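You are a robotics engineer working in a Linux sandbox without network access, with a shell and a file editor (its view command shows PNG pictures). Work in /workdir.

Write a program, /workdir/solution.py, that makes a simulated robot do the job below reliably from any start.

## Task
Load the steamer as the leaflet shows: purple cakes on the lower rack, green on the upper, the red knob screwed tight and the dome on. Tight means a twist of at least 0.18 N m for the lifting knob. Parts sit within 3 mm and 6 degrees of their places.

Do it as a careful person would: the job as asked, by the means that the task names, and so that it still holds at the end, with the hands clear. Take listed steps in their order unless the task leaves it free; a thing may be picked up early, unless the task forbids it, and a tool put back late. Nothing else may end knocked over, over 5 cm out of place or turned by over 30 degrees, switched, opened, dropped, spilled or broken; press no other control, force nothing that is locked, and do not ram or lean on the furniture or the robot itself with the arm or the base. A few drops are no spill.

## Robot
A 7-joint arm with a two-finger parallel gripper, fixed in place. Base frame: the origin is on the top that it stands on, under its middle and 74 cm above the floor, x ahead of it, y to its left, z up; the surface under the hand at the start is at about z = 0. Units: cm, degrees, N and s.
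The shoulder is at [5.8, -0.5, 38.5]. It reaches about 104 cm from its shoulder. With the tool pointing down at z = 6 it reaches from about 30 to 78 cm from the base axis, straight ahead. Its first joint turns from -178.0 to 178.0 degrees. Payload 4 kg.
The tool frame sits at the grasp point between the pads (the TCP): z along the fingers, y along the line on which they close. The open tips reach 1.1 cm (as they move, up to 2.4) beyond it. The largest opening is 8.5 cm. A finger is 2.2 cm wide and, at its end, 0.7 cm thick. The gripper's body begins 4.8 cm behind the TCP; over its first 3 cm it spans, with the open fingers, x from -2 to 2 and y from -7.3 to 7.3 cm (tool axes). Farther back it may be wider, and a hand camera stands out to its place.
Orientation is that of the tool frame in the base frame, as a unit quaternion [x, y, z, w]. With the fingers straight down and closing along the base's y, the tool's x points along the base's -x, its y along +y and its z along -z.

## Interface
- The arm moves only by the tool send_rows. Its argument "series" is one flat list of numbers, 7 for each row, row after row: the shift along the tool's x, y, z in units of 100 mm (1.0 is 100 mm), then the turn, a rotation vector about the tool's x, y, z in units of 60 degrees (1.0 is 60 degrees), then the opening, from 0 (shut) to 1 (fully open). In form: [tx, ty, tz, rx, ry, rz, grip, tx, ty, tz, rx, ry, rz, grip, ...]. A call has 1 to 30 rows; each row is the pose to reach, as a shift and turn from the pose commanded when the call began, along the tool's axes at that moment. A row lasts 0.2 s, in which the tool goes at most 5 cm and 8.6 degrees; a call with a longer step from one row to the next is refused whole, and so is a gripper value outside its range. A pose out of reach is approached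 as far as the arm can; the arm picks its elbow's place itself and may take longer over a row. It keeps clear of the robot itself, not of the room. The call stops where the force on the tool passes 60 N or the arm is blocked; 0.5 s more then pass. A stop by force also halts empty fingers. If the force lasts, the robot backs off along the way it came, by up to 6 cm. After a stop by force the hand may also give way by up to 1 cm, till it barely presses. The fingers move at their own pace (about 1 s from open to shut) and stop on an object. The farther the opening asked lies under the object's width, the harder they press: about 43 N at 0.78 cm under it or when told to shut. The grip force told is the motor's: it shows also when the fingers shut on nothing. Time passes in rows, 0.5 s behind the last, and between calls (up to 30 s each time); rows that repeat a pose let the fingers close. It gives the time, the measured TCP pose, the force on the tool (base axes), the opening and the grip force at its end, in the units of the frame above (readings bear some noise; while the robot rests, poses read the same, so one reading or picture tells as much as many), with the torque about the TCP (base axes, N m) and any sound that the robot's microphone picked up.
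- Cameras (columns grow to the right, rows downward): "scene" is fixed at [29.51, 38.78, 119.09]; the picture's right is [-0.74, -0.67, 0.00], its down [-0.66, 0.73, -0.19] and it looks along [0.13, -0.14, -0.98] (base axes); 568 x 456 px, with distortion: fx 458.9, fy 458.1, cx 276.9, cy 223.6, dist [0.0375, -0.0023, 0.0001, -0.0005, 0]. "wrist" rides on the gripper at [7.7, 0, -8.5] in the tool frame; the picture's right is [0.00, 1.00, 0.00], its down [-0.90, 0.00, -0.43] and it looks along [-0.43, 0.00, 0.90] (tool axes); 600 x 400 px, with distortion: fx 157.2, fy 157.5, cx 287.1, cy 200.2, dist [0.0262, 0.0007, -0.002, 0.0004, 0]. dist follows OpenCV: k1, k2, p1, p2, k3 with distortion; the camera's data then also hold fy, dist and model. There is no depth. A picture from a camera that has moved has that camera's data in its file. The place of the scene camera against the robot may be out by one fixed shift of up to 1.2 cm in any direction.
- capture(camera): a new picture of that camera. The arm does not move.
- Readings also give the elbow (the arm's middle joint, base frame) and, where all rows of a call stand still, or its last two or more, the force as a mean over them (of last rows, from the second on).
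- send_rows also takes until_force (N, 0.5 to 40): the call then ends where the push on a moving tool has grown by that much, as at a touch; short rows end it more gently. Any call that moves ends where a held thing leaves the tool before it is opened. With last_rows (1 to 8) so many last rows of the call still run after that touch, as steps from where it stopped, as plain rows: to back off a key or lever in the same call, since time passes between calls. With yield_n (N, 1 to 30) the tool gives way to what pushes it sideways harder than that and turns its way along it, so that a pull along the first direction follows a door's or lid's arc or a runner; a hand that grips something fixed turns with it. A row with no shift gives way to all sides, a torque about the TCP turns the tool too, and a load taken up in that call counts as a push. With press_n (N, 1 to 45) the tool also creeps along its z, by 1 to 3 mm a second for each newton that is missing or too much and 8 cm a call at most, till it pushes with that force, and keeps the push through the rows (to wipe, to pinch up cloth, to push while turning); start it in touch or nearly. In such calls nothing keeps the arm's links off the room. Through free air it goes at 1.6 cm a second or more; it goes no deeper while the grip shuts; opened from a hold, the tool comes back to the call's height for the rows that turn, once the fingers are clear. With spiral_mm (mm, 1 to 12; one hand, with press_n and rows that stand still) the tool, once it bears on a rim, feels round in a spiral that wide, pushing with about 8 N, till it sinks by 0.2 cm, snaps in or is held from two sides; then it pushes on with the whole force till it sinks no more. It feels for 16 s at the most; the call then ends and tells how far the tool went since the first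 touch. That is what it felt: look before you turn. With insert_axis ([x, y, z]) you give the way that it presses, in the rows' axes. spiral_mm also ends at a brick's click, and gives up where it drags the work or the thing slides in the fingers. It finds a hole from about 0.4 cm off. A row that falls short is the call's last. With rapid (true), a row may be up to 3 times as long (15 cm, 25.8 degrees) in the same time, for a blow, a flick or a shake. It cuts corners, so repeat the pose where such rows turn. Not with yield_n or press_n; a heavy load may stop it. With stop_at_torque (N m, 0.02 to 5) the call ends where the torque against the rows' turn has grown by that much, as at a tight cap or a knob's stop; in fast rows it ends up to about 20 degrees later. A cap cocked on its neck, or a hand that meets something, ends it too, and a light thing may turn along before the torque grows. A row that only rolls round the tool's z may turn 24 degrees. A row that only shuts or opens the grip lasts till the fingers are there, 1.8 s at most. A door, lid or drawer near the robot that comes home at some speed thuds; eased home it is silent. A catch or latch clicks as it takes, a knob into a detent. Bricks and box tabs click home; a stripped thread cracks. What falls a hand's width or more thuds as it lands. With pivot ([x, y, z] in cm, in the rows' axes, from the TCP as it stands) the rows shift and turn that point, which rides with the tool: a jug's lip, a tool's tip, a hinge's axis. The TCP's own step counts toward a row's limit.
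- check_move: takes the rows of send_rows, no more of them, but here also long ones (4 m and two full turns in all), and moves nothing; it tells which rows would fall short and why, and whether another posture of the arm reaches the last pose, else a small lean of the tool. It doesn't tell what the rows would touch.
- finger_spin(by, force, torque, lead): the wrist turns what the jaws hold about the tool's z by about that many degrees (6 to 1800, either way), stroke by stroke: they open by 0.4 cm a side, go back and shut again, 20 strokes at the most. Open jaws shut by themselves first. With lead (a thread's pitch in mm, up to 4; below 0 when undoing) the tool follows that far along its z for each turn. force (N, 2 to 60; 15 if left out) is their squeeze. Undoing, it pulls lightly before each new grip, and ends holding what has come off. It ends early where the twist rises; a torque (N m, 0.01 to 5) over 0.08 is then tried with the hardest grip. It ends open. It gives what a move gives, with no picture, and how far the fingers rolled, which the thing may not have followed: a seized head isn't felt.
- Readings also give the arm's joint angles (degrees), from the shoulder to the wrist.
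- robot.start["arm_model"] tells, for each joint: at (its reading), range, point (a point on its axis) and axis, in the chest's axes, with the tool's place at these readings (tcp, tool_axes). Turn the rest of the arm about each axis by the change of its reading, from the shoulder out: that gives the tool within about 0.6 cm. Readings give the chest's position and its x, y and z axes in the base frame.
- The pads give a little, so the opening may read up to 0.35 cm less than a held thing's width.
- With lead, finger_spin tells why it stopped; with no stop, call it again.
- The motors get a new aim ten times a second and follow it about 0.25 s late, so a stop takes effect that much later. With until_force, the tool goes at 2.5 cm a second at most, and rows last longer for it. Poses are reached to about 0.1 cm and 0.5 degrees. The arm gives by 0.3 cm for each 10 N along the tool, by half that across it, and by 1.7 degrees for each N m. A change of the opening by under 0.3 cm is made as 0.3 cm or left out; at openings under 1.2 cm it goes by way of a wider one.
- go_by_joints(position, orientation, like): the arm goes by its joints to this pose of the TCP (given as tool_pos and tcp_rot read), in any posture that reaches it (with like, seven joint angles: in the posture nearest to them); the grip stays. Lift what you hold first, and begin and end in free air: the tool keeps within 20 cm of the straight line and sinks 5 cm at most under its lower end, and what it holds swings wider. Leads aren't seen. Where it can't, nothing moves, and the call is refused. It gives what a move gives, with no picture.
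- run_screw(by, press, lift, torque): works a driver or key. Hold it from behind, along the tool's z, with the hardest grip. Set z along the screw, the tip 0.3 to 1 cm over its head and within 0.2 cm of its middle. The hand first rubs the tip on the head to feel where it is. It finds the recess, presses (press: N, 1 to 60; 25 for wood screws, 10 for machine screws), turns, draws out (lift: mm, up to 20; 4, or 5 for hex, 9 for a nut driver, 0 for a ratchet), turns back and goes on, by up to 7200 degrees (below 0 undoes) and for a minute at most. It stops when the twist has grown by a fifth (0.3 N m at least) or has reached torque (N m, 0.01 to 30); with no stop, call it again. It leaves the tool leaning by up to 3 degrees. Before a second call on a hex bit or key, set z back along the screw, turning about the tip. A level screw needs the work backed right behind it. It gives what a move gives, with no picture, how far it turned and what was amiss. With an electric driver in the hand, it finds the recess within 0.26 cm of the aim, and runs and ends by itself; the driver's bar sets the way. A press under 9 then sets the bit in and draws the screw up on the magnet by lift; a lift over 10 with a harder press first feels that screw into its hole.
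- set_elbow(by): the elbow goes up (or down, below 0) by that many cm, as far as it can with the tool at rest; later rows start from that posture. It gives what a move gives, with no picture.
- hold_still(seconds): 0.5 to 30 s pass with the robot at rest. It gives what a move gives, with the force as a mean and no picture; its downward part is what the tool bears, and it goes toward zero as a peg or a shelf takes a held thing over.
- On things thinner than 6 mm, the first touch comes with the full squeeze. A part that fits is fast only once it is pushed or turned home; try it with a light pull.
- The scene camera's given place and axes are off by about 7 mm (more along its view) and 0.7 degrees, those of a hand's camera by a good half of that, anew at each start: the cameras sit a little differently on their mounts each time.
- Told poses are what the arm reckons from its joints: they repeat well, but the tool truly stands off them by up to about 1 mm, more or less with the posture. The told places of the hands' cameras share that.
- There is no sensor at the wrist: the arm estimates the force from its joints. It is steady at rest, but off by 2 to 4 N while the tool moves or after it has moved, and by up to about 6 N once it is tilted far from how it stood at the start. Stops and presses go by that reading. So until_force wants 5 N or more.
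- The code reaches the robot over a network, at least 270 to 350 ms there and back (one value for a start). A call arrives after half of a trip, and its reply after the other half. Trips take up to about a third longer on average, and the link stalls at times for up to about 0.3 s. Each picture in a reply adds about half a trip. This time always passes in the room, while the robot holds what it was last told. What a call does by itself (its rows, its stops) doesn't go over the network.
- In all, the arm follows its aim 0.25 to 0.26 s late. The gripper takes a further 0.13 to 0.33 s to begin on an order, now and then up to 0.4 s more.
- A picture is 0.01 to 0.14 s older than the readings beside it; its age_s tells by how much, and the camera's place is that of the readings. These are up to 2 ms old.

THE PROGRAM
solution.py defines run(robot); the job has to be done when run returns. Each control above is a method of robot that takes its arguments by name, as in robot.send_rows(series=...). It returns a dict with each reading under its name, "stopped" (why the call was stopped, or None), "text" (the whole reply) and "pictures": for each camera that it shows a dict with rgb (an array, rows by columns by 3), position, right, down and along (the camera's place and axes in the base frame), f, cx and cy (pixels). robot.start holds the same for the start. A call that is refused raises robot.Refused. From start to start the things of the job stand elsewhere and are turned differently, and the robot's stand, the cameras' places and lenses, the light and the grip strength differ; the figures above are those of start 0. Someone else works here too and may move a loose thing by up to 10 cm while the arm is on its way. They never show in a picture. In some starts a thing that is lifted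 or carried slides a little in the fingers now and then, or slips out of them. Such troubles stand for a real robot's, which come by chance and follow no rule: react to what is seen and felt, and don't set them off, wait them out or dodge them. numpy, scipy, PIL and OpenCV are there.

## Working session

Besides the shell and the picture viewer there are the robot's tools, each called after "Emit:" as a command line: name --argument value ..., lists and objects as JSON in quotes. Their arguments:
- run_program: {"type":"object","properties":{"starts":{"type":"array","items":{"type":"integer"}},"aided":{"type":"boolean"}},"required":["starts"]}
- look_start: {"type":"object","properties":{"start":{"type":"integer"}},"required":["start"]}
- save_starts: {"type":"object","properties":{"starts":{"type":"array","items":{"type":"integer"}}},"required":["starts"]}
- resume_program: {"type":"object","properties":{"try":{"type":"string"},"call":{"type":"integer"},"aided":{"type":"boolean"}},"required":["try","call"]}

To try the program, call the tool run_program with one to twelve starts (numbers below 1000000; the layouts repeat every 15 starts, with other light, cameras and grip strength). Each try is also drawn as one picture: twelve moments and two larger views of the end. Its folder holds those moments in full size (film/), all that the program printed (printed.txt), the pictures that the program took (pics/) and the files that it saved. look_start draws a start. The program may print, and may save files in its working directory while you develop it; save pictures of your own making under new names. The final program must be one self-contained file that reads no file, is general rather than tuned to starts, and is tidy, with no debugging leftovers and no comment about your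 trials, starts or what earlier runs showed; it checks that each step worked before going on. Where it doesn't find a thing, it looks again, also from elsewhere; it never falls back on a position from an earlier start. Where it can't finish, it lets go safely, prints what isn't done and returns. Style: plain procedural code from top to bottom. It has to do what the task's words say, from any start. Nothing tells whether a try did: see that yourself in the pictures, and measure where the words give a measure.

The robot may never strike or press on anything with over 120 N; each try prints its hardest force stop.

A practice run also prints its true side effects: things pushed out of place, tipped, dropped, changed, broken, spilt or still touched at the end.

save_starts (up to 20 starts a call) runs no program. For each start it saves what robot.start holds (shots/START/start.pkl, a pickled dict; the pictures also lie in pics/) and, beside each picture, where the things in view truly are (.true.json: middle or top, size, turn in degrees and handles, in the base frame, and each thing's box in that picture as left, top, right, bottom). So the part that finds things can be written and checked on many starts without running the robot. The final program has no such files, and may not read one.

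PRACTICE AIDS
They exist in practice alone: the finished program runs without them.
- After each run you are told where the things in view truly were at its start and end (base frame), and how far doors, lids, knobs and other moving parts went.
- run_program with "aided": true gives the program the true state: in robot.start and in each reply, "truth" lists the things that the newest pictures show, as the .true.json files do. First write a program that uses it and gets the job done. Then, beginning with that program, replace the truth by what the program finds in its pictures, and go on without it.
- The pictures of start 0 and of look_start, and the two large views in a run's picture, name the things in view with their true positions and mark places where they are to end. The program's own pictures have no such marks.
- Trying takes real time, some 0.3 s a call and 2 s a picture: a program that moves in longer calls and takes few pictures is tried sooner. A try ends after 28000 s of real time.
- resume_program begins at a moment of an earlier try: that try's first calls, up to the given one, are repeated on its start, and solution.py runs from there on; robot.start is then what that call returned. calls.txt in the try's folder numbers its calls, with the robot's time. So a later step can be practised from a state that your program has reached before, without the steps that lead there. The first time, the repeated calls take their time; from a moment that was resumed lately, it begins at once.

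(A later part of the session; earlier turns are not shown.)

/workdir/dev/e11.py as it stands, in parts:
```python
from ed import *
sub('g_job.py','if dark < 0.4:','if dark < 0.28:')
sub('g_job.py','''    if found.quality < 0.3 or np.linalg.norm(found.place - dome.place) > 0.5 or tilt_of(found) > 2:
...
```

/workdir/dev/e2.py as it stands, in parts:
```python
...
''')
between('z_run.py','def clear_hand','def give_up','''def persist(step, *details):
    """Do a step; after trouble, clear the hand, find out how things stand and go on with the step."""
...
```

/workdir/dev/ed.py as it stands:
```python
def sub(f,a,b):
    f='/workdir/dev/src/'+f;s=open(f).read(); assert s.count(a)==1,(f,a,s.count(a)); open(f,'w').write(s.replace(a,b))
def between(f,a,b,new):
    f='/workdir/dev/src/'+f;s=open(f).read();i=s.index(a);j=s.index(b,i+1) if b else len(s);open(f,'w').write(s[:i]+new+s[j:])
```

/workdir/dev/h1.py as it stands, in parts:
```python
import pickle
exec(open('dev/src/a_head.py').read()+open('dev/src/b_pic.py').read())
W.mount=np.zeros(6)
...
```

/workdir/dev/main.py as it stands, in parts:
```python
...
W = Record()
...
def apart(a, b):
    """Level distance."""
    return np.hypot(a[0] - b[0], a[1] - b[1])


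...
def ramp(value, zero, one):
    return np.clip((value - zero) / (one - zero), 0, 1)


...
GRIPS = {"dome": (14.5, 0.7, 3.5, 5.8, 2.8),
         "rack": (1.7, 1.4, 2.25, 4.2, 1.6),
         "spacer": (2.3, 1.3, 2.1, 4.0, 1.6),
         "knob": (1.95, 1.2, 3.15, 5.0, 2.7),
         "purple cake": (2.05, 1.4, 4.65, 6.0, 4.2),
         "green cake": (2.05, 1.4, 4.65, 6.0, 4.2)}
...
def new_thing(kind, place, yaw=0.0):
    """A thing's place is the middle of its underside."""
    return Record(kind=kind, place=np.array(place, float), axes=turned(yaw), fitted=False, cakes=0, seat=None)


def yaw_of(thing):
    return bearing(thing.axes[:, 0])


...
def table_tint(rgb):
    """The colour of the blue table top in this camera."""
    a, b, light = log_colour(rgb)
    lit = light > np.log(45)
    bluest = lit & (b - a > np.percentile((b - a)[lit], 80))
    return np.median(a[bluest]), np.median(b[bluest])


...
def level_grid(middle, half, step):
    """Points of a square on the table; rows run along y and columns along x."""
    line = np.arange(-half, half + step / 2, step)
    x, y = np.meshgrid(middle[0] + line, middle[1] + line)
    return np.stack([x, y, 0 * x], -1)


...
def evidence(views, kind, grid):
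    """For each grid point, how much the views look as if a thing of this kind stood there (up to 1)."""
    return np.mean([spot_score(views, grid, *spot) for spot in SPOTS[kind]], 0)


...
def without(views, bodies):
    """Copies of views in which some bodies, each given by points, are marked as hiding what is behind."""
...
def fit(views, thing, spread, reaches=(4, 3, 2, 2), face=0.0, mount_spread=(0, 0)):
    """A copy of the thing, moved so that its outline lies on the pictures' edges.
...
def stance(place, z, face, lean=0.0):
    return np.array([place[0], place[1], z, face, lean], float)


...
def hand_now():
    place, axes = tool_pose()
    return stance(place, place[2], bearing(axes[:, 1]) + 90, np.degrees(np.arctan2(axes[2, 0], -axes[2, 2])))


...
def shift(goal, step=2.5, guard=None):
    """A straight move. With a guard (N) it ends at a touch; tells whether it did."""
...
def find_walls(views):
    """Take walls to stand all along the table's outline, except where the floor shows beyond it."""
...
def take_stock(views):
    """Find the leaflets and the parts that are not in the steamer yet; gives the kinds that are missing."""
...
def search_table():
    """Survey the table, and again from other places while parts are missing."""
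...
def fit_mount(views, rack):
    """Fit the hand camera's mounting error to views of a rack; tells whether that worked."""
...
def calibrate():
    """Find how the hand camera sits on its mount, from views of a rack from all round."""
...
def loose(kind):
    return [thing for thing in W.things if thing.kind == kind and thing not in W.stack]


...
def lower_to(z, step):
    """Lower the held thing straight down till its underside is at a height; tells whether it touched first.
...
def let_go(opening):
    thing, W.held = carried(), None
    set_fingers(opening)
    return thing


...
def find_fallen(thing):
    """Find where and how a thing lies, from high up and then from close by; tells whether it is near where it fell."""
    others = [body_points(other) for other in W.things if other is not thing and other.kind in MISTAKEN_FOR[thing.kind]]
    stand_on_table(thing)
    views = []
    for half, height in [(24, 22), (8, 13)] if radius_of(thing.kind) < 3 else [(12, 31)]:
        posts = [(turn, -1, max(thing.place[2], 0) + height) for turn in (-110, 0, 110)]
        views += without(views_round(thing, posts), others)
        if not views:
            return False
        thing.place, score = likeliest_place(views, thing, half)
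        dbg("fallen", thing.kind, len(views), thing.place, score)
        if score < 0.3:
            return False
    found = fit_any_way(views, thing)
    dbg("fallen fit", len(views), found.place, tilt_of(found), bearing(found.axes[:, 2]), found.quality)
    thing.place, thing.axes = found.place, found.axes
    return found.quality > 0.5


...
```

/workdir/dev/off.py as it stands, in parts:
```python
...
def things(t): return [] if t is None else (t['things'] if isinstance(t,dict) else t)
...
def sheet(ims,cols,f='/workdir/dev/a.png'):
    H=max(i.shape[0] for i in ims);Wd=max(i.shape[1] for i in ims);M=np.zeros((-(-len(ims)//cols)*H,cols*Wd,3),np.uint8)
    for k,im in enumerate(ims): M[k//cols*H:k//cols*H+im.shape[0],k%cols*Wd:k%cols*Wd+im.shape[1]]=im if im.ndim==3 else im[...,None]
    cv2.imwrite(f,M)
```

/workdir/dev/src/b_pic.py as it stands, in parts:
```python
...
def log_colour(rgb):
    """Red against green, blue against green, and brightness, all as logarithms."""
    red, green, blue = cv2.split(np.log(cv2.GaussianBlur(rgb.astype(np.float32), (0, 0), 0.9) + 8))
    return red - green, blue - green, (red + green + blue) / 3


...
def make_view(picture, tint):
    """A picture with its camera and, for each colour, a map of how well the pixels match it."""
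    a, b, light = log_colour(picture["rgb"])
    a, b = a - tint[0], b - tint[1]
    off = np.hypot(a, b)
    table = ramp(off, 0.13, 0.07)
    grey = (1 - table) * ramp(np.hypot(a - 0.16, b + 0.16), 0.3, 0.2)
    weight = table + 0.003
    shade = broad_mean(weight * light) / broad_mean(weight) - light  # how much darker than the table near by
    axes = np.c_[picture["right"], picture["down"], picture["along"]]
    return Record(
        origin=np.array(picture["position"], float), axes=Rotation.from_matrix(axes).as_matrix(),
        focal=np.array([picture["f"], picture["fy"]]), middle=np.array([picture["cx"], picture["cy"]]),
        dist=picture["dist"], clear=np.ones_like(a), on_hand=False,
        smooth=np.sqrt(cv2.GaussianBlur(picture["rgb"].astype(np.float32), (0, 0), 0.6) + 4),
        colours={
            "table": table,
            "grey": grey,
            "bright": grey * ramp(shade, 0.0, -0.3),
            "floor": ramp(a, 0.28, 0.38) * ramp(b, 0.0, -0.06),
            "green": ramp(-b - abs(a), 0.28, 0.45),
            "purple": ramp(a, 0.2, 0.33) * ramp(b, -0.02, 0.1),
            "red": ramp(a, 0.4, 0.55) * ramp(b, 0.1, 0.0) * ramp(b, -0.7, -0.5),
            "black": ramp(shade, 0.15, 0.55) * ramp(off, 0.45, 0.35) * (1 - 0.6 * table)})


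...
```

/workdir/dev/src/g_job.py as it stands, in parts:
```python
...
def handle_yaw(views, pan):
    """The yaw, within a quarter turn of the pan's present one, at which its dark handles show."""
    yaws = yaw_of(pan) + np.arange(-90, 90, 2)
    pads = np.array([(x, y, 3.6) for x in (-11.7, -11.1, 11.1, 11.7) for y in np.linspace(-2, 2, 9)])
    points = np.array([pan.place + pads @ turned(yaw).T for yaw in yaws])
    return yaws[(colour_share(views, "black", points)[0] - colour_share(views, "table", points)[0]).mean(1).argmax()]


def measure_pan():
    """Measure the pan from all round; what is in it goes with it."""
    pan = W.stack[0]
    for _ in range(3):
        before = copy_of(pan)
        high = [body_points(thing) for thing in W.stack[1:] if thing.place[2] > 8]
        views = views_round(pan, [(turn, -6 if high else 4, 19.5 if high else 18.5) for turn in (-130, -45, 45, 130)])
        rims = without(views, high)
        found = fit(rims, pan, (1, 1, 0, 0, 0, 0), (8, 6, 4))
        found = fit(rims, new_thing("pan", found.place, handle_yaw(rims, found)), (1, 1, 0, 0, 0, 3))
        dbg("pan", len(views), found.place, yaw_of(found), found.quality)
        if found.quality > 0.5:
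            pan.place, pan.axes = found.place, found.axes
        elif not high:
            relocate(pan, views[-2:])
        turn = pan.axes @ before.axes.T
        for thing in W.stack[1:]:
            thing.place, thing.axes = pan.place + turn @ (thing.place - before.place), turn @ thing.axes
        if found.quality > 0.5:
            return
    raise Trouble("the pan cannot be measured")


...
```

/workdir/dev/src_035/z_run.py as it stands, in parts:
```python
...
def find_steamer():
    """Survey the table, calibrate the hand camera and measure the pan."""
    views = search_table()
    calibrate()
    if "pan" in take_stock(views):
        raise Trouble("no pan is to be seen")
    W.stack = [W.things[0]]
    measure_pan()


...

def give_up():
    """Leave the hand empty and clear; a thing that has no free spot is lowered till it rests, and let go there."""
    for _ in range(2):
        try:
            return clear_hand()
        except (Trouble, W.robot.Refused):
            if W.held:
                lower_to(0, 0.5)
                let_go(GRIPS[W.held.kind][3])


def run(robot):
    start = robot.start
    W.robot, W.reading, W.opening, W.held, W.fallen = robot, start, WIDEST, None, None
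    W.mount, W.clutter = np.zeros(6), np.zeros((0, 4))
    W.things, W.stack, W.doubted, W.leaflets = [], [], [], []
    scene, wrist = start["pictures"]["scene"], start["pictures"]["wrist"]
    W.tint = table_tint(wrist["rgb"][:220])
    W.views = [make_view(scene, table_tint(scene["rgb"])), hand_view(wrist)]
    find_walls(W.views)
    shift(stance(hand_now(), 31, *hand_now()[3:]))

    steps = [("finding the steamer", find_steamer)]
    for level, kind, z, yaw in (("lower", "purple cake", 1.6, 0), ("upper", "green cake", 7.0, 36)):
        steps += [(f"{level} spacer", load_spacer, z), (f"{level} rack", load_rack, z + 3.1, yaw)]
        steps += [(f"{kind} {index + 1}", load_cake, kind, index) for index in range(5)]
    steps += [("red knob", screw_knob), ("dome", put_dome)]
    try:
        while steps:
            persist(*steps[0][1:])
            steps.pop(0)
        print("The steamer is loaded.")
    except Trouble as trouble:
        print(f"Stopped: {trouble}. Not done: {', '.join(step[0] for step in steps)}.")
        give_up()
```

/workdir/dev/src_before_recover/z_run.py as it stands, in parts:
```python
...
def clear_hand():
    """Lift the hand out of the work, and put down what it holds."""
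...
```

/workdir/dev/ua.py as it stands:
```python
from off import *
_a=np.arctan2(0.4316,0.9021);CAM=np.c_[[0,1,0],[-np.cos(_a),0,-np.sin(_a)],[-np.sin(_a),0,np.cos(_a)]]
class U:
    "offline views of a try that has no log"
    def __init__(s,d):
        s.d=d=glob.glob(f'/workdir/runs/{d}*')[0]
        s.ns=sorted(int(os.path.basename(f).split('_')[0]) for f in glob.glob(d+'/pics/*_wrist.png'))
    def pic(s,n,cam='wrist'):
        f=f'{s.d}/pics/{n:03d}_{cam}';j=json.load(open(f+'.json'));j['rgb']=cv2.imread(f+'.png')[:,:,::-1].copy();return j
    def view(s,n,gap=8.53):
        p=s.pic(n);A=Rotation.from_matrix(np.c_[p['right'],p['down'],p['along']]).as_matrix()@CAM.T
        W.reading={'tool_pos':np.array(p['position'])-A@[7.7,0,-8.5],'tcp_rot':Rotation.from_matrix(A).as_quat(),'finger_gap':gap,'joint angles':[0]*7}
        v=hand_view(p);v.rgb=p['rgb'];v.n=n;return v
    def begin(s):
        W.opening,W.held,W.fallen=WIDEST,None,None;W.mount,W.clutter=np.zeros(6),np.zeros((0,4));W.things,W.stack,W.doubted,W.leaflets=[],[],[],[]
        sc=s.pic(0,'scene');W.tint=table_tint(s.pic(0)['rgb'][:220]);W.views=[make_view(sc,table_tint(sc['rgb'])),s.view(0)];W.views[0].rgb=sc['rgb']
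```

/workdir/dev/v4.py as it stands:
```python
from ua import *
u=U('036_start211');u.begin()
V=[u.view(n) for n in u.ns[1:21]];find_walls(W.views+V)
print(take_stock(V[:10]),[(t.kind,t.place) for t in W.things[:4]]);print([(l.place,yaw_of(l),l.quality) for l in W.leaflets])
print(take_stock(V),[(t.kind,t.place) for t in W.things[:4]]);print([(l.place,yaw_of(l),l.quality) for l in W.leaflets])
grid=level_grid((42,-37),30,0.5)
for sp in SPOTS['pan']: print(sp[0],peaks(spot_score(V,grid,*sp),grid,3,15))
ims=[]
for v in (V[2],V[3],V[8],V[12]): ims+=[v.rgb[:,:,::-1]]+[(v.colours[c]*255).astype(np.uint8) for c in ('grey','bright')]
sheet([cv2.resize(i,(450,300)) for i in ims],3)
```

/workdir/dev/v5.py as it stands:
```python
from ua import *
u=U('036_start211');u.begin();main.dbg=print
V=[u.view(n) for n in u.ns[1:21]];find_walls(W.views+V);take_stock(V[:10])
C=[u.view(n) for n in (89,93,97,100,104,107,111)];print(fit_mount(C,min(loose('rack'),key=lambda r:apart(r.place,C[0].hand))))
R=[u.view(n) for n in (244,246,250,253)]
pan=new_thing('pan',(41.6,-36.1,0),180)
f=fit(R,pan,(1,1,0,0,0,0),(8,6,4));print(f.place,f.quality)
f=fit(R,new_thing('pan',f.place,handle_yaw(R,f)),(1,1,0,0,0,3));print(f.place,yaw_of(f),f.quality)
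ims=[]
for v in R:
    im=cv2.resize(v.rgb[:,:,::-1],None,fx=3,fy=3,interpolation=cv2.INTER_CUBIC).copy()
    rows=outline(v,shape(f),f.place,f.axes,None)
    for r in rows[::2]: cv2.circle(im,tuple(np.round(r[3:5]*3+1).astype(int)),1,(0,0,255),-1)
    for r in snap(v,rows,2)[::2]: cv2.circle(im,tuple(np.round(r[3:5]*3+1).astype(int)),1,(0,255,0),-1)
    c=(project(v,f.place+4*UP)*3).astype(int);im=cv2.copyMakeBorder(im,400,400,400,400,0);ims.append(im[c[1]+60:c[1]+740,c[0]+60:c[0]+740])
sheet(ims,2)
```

View /workdir/dev/a.png

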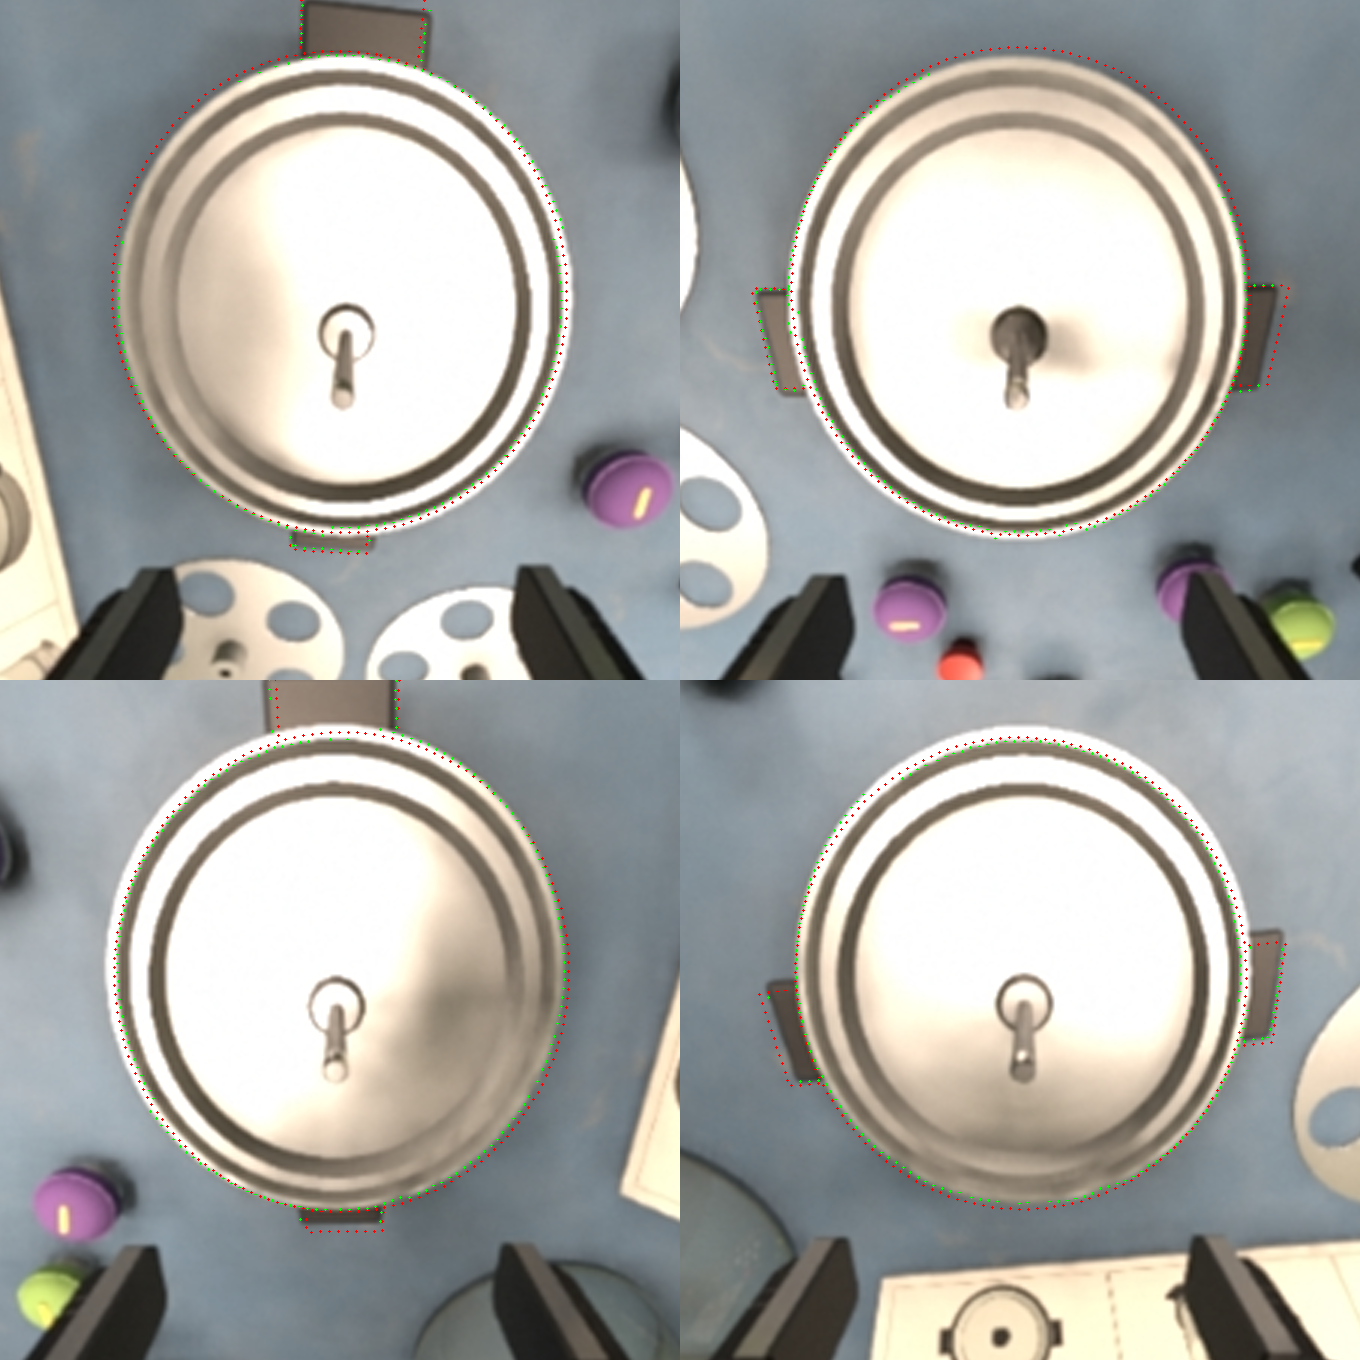

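```bash
cd /workdir/dev; cat > v6.py <<'E'
from ua import *
rows=[]
for d in sorted(glob.glob('/workdir/shots/*/pics'))+sorted(glob.glob('/workdir/runs/036*/pics')):
    f=sorted(glob.glob(d+'/*wrist.png'))
    if not f: continue
    w=cv2.imread(f[0])[:,:,::-1];s=cv2.imread(sorted(glob.glob(d+'/*scene.png'))[0])[:,:,::-1]
    t=table_tint(w[:220]);ts=table_tint(s)
    rows.append((np.hypot(*t),d.split('/')[-2],np.round(t,2),np.round(ts,2),np.percentile(w.min(2),99.9)))
rows.sort(key=lambda r:r[0]);print(len(rows))
for r in rows[:12]+rows[len(rows)//2:len(rows)//2+1]+rows[-6:]: print('%.2f'%r[0],*r[1:])
A=np.array([r[2] for r in rows]);print(A.min(0),A.max(0),A.std(0))
E
python3 v6.py
```

```text
127
0.09 036_start211 [-0.08  0.04] [-0.12  0.05] 255.0
0.10 118 [-0.07  0.08] [-0.13  0.15] 238.0
0.11 036_start205 [-0.1   0.05] [-0.11  0.08] 241.0
0.12 10 [-0.12  0.04] [-0.12  0.06] 241.0
0.13 183 [-0.1   0.08] [-0.14  0.08] 239.0
0.15 7 [-0.13  0.09] [-0.12  0.09] 193.0
0.15 036_start200 [-0.14  0.07] [-0.16  0.08] 242.0
0.16 165 [-0.13  0.09] [-0.17  0.15] 197.0
0.16 036_start201 [-0.14  0.09] [-0.14  0.06] 255.0
0.16 132 [-0.15  0.07] [-0.12  0.07] 235.0
0.17 8 [-0.16  0.05] [-0.08  0.04] 231.0
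0.17 177 [-0.14  0.09] [-0.15  0.12] 229.0
0.23 128 [-0.18  0.14] [-0.18  0.13] 234.0
0.30 146 [-0.24  0.19] [-0.23  0.2 ] 255.0
0.31 134 [-0.24  0.19] [-0.18  0.13] 255.0
0.31 100 [-0.25  0.18] [-0.22  0.16] 221.0
0.31 036_start202 [-0.23  0.21] [-0.23  0.21] 242.0
0.31 122 [-0.24  0.2 ] [-0.21  0.2 ] 255.0
0.36 123 [-0.29  0.22] [-0.17  0.12] 211.0
[-0.29  0.04] [-0.07  0.22] [0.04 0.04]
```

```bash
cd /workdir/dev; cat > v7.py <<'E'
from ua import *
res=[]
for d in sorted(glob.glob('/workdir/runs/03[56]*/pics')):
    f=sorted(glob.glob(d+'/*wrist.png'));t=table_tint(cv2.imread(f[0])[:220,:,::-1]);top=[]
    for x in f[::3]:
        w=cv2.imread(x)[:,:,::-1];a,b,l=log_colour(w);m=(np.hypot(a-t[0],b-t[1])<0.06)&(w[...,2].astype(int)>w[...,0].astype(int)+6)
        m=cv2.erode(m.astype(np.uint8),np.ones((5,5),np.uint8))>0
        if m.sum()>500: top.append(np.percentile(w[...,0][m],99.5))
    res.append((d.split('/')[-2][4:],int(max(top))))
print(res)
E
python3 v7.py; python3 - <<'E'
from ed import *
sub('b_pic.py','''    table = ramp(off, 0.13, 0.07)
''','''    table = ramp(off, 0.13, 0.07) * ramp(picture["rgb"][..., 0].astype(np.float32), 245, 225)  # glare has no colour
''')
E
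python3 v5.py; python3 v4.py
```

```text
[('start101', 144), ('start102', 161), ('start115', 171), ('start118', 171), ('start123', 127), ('start138', 143), ('start165', 157), ('start167', 142), ('start173', 123), ('start178', 177), ('start183', 171), ('start185', 161), ('start200', 163), ('start201', 205), ('start202', 155), ('start203', 133), ('start204', 153), ('start205', 176), ('start206', 140), ('start207', 140), ('start208', 147), ('start209', 155), ('start210', 164), ('start211', 214)]
calibrate 7 [ 65.95 -44.11   0.  ] [ 0.18 -0.17 -0.17  0.17  0.52 -0.03] 0.9589839683531126
True
[ 42.   -37.04   0.  ] 0.8029556650246306
[ 42.   -37.04   0.  ] -179.48306795243082 0.8221538461538461
[] [('pan', array([ 41.62, -36.15,   0.  ])), ('dome', array([ 16.04, -49.74,   0.  ])), ('rack', array([ 67.12, -24.68,   0.  ])), ('rack', array([ 66.09, -43.41,   0.  ]))]
[(array([ 51.01, -55.13,   0.  ]), np.float64(-89.91851333066845), np.float64(0.856717897868121))]
[] [('pan', array([ 41.88, -36.4 ,   0.  ])), ('dome', array([ 14.97, -52.36,   0.  ])), ('rack', array([ 66.09, -43.41,   0.  ])), ('rack', array([ 67.11, -24.69,   0.  ]))]
[(array([ 51.01, -55.24,   0.  ]), np.float64(-89.91052042214885), np.float64(0.8935553946415641))]
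grey [(array([ 41.68, -36.28,   0.  ]), 0.8019818592565126), (array([ 15.41, -50.61,   0.  ]), 0.3451305380328163), (array([ 37.34, -62.41,   0.  ]), 0.2810596794026606)]
bright [(array([ 42.03, -36.4 ,   0.  ]), 0.6955560491580084), (array([ 69.38, -23.68,   0.  ]), 0.25528524447931283), (array([ 38.14, -61.33,   0.  ]), 0.24708076694088169)]
```

```bash
cd /workdir/dev; cat > v8.py <<'E'
from ua import *
ims=[]
for s in (202,209,210):
    u=U('036_start%d'%s);u.begin();H=[(n,u.view(n).hand) for n in u.ns]
    k=[i for i in range(25,len(H)) if abs(H[i][1][2]-31)<.5 and abs(H[i][1][4]+10)<2 and abs(H[i-1][1][4])<3][0]
    print(s,[(n,*np.round(h[:4],1).tolist()) for n,h in H[k-2:k+1]])
    j=[i for i in range(k,len(H)) if H[i][1][2]<12][0];print('   then',[(n,*np.round(h[:4],1).tolist()) for n,h in H[j:j+2]])
    ims+=[u.pic(H[i][0])['rgb'][:,:,::-1] for i in (k-1,j)]
sheet(ims,2)
E
python3 v8.py
```

```text
202 [(134, 41.3, -2.9, 17.6, -4.8), (139, 69.7, 7.7, 8.0, 6.5), (151, 22.5, 28.6, 31.0, 59.8)]
   then [(185, 65.3, 10.1, 8.0, 9.6), (190, 65.2, 10.0, 8.0, 9.6)]
209 [(305, 45.9, -0.1, 17.5, 1.4), (309, 41.6, 16.6, 8.5, 25.0), (322, 19.5, 23.5, 30.9, 60.0)]
   then [(352, 33.0, 13.2, 8.5, 26.0), (359, 44.7, -0.0, 18.7, 0.1)]
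210 [(365, 45.1, 8.8, 17.5, -12.8), (371, 28.8, -11.9, 8.3, -27.4), (383, 22.5, 28.6, 31.0, 60.3)]
   then [(410, 27.5, -3.3, 8.3, -48.2), (419, 38.3, -6.1, 8.4, -20.7)]
```

View /workdir/dev/a.png

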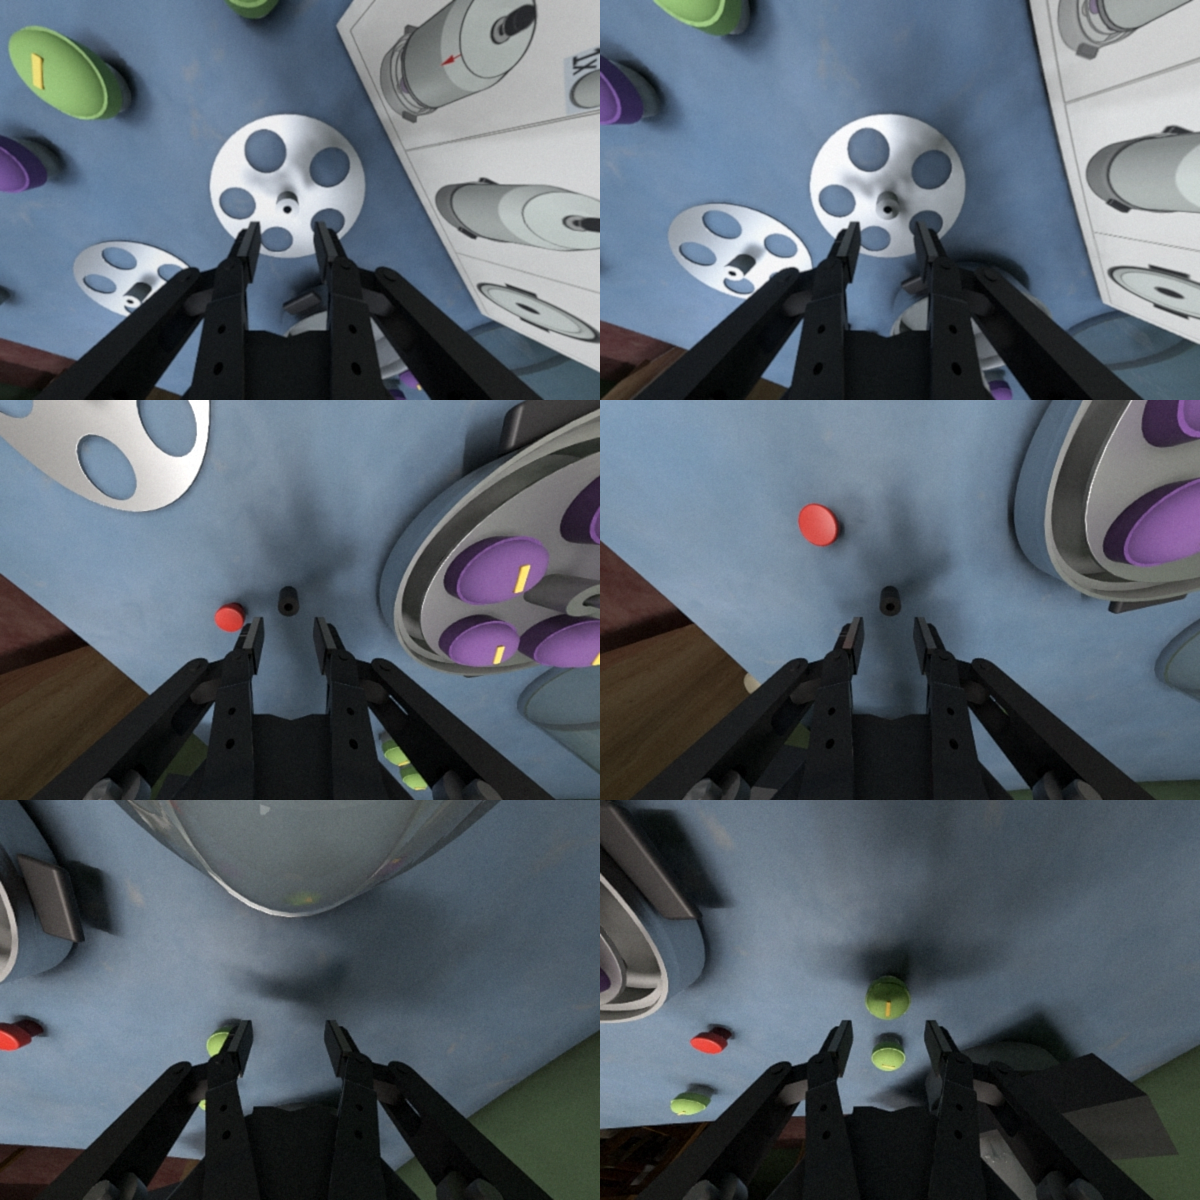

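```bash
cd /workdir/dev; ls ../runs/036_start204/film | tail -5; python3 - <<'E'
from ed import *
g,z='g_job.py','z_run.py'
sub(g,'''        rims = without(views, high)
''','''        if not views:
            break
        rims = without(views, high)
''')
sub(z,'''    views = search_table()
    calibrate()
''','''    W.stack = []
    views = search_table()
    calibrate()
''')
between(z,'def give_up():','def run(robot):','''def give_up():
    """Leave the hand empty and clear; a thing that has no free spot is lowered till it rests, and let go there."""
    for attempt in range(3):
        try:
            if attempt and W.held:
                lower_to(0, 0.5)
                let_go(GRIPS[W.held.kind][3])
            return clear_hand()
        except (Trouble, W.robot.Refused) as trouble:
            print(f"Trouble: {trouble}.")


''')
sub(z,'''    shift(stance(hand_now(), 31, *hand_now()[3:]))

''','''
''')
sub(z,'''    try:
        while steps:
''','''    try:
        shift(stance(hand_now(), 31, *hand_now()[3:]))
        while steps:
''')
sub(z,'''    except Trouble as trouble:
        print(f"Stopped''','''    except (Trouble, robot.Refused) as trouble:
        print(f"Stopped''')
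E
./mk.sh clean
cat > v9.py <<'E'
from ua import *
main.dbg=lambda *a:None
TR={200:(55.9,3.6),201:(32,-37),202:(48.8,-3.5),203:(37,-18),204:(55.9,3.6),205:(42,-37),206:(48.8,-3.5),207:(48.8,-3.5),208:(52.3,0),209:(52.3,0),210:(52.3,7.1),211:(42,-37)}
def warm(u,gain):
    old=u.pic
    def pic(n,cam='wrist'):
        p=old(n,cam);x=p['rgb'].astype(float);y=np.clip(x*gain,0,255);y[x.min(2)>250]=255;p['rgb']=y.astype(np.uint8);return p
    u.pic=pic
for s in TR:
  for extra in ((0,1) if s in (200,201,205,211) else (0,)):
    u=U('036_start%d'%s)
    if extra: warm(u,np.array([1.22,1.15,1.10]))
    u.begin();H=[(n,u.view(n).hand) for n in u.ns[1:70]]
    k=[i for i,(n,h) in enumerate(H) if h[2]<25][0];V=[u.view(n) for n,h in H[:k]];find_walls(W.views+V)
    miss=take_stock(V);C=[u.view(n) for n,h in H[k:k+7]];ok=fit_mount(C,min(loose('rack'),key=lambda r:apart(r.place,C[3].hand)));miss2=take_stock(V)
    pan=W.things[0];sc=evidence(V,'pan',level_grid(pan.place,14,0.5)).max()
    R=[u.view(n) for n in ((244,246,250,253) if s==211 else [n for n,h in H[k+7:k+11]])]
    f=fit(R,pan,(1,1,0,0,0,0),(8,6,4));f=fit(R,new_thing('pan',f.place,handle_yaw(R,f)),(1,1,0,0,0,3))
    print(s,extra,np.round(W.tint,2),miss,miss2,ok,'score %.2f'%sc,'err',f.place[:2]-TR[s],'yaw %.1f q %.2f'%(yaw_of(f),f.quality),flush=True)
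E
python3 v9.py
```

```text
07_653s.png
08_767s.png
09_946s.png
10_1107s.png
11_1435s.png
1728 solution.py
undefined set() unused set()
choose_grasp {'yaw'}
take {'yaw'}
200 0 [-0.14  0.07] [] [] True score 0.67 err [-0.05  0.  ] yaw -135.1 q 0.83
200 1 [-0.08  0.03] [] [] True score 0.66 err [-0.06  0.01] yaw -135.0 q 0.84
201 0 [-0.14  0.09] [] [] True score 0.77 err [0.07 0.04] yaw -179.9 q 0.82
201 1 [-0.08  0.05] [] [] True score 0.76 err [0.07 0.04] yaw -179.9 q 0.83
202 0 [-0.23  0.21] [] [] True score 0.74 err [ 0.02 -0.01] yaw -134.6 q 0.82
203 0 [-0.2   0.17] [] [] True score 0.76 err [-0.01  0.03] yaw -90.7 q 0.83
204 0 [-0.2   0.14] [] [] True score 0.73 err [ 0.02 -0.07] yaw -135.1 q 0.82
205 0 [-0.1   0.05] [] [] True score 0.71 err [0.03 0.05] yaw 179.7 q 0.84
205 1 [-0.04  0.01] [] [] True score 0.70 err [0.03 0.06] yaw 179.8 q 0.84
206 0 [-0.15  0.11] [] [] True score 0.73 err [0.01 0.  ] yaw -136.0 q 0.83
207 0 [-0.2   0.11] [] [] True score 0.75 err [-0.05 -0.04] yaw -134.2 q 0.83
208 0 [-0.18  0.11] [] [] True score 0.74 err [0.07 0.05] yaw -135.1 q 0.83
209 0 [-0.18  0.14] [] [] True score 0.77 err [-0.08  0.02] yaw -136.0 q 0.82
210 0 [-0.15  0.12] [] [] True score 0.73 err [ 0.06 -0.  ] yaw -134.6 q 0.81
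211 0 [-0.08  0.04] [] [] True score 0.76 err [-0.   -0.04] yaw -179.5 q 0.82
211 1 [-0.02  0.  ] [] [] True score 0.71 err [ 0.   -0.03] yaw -179.4 q 0.82
```

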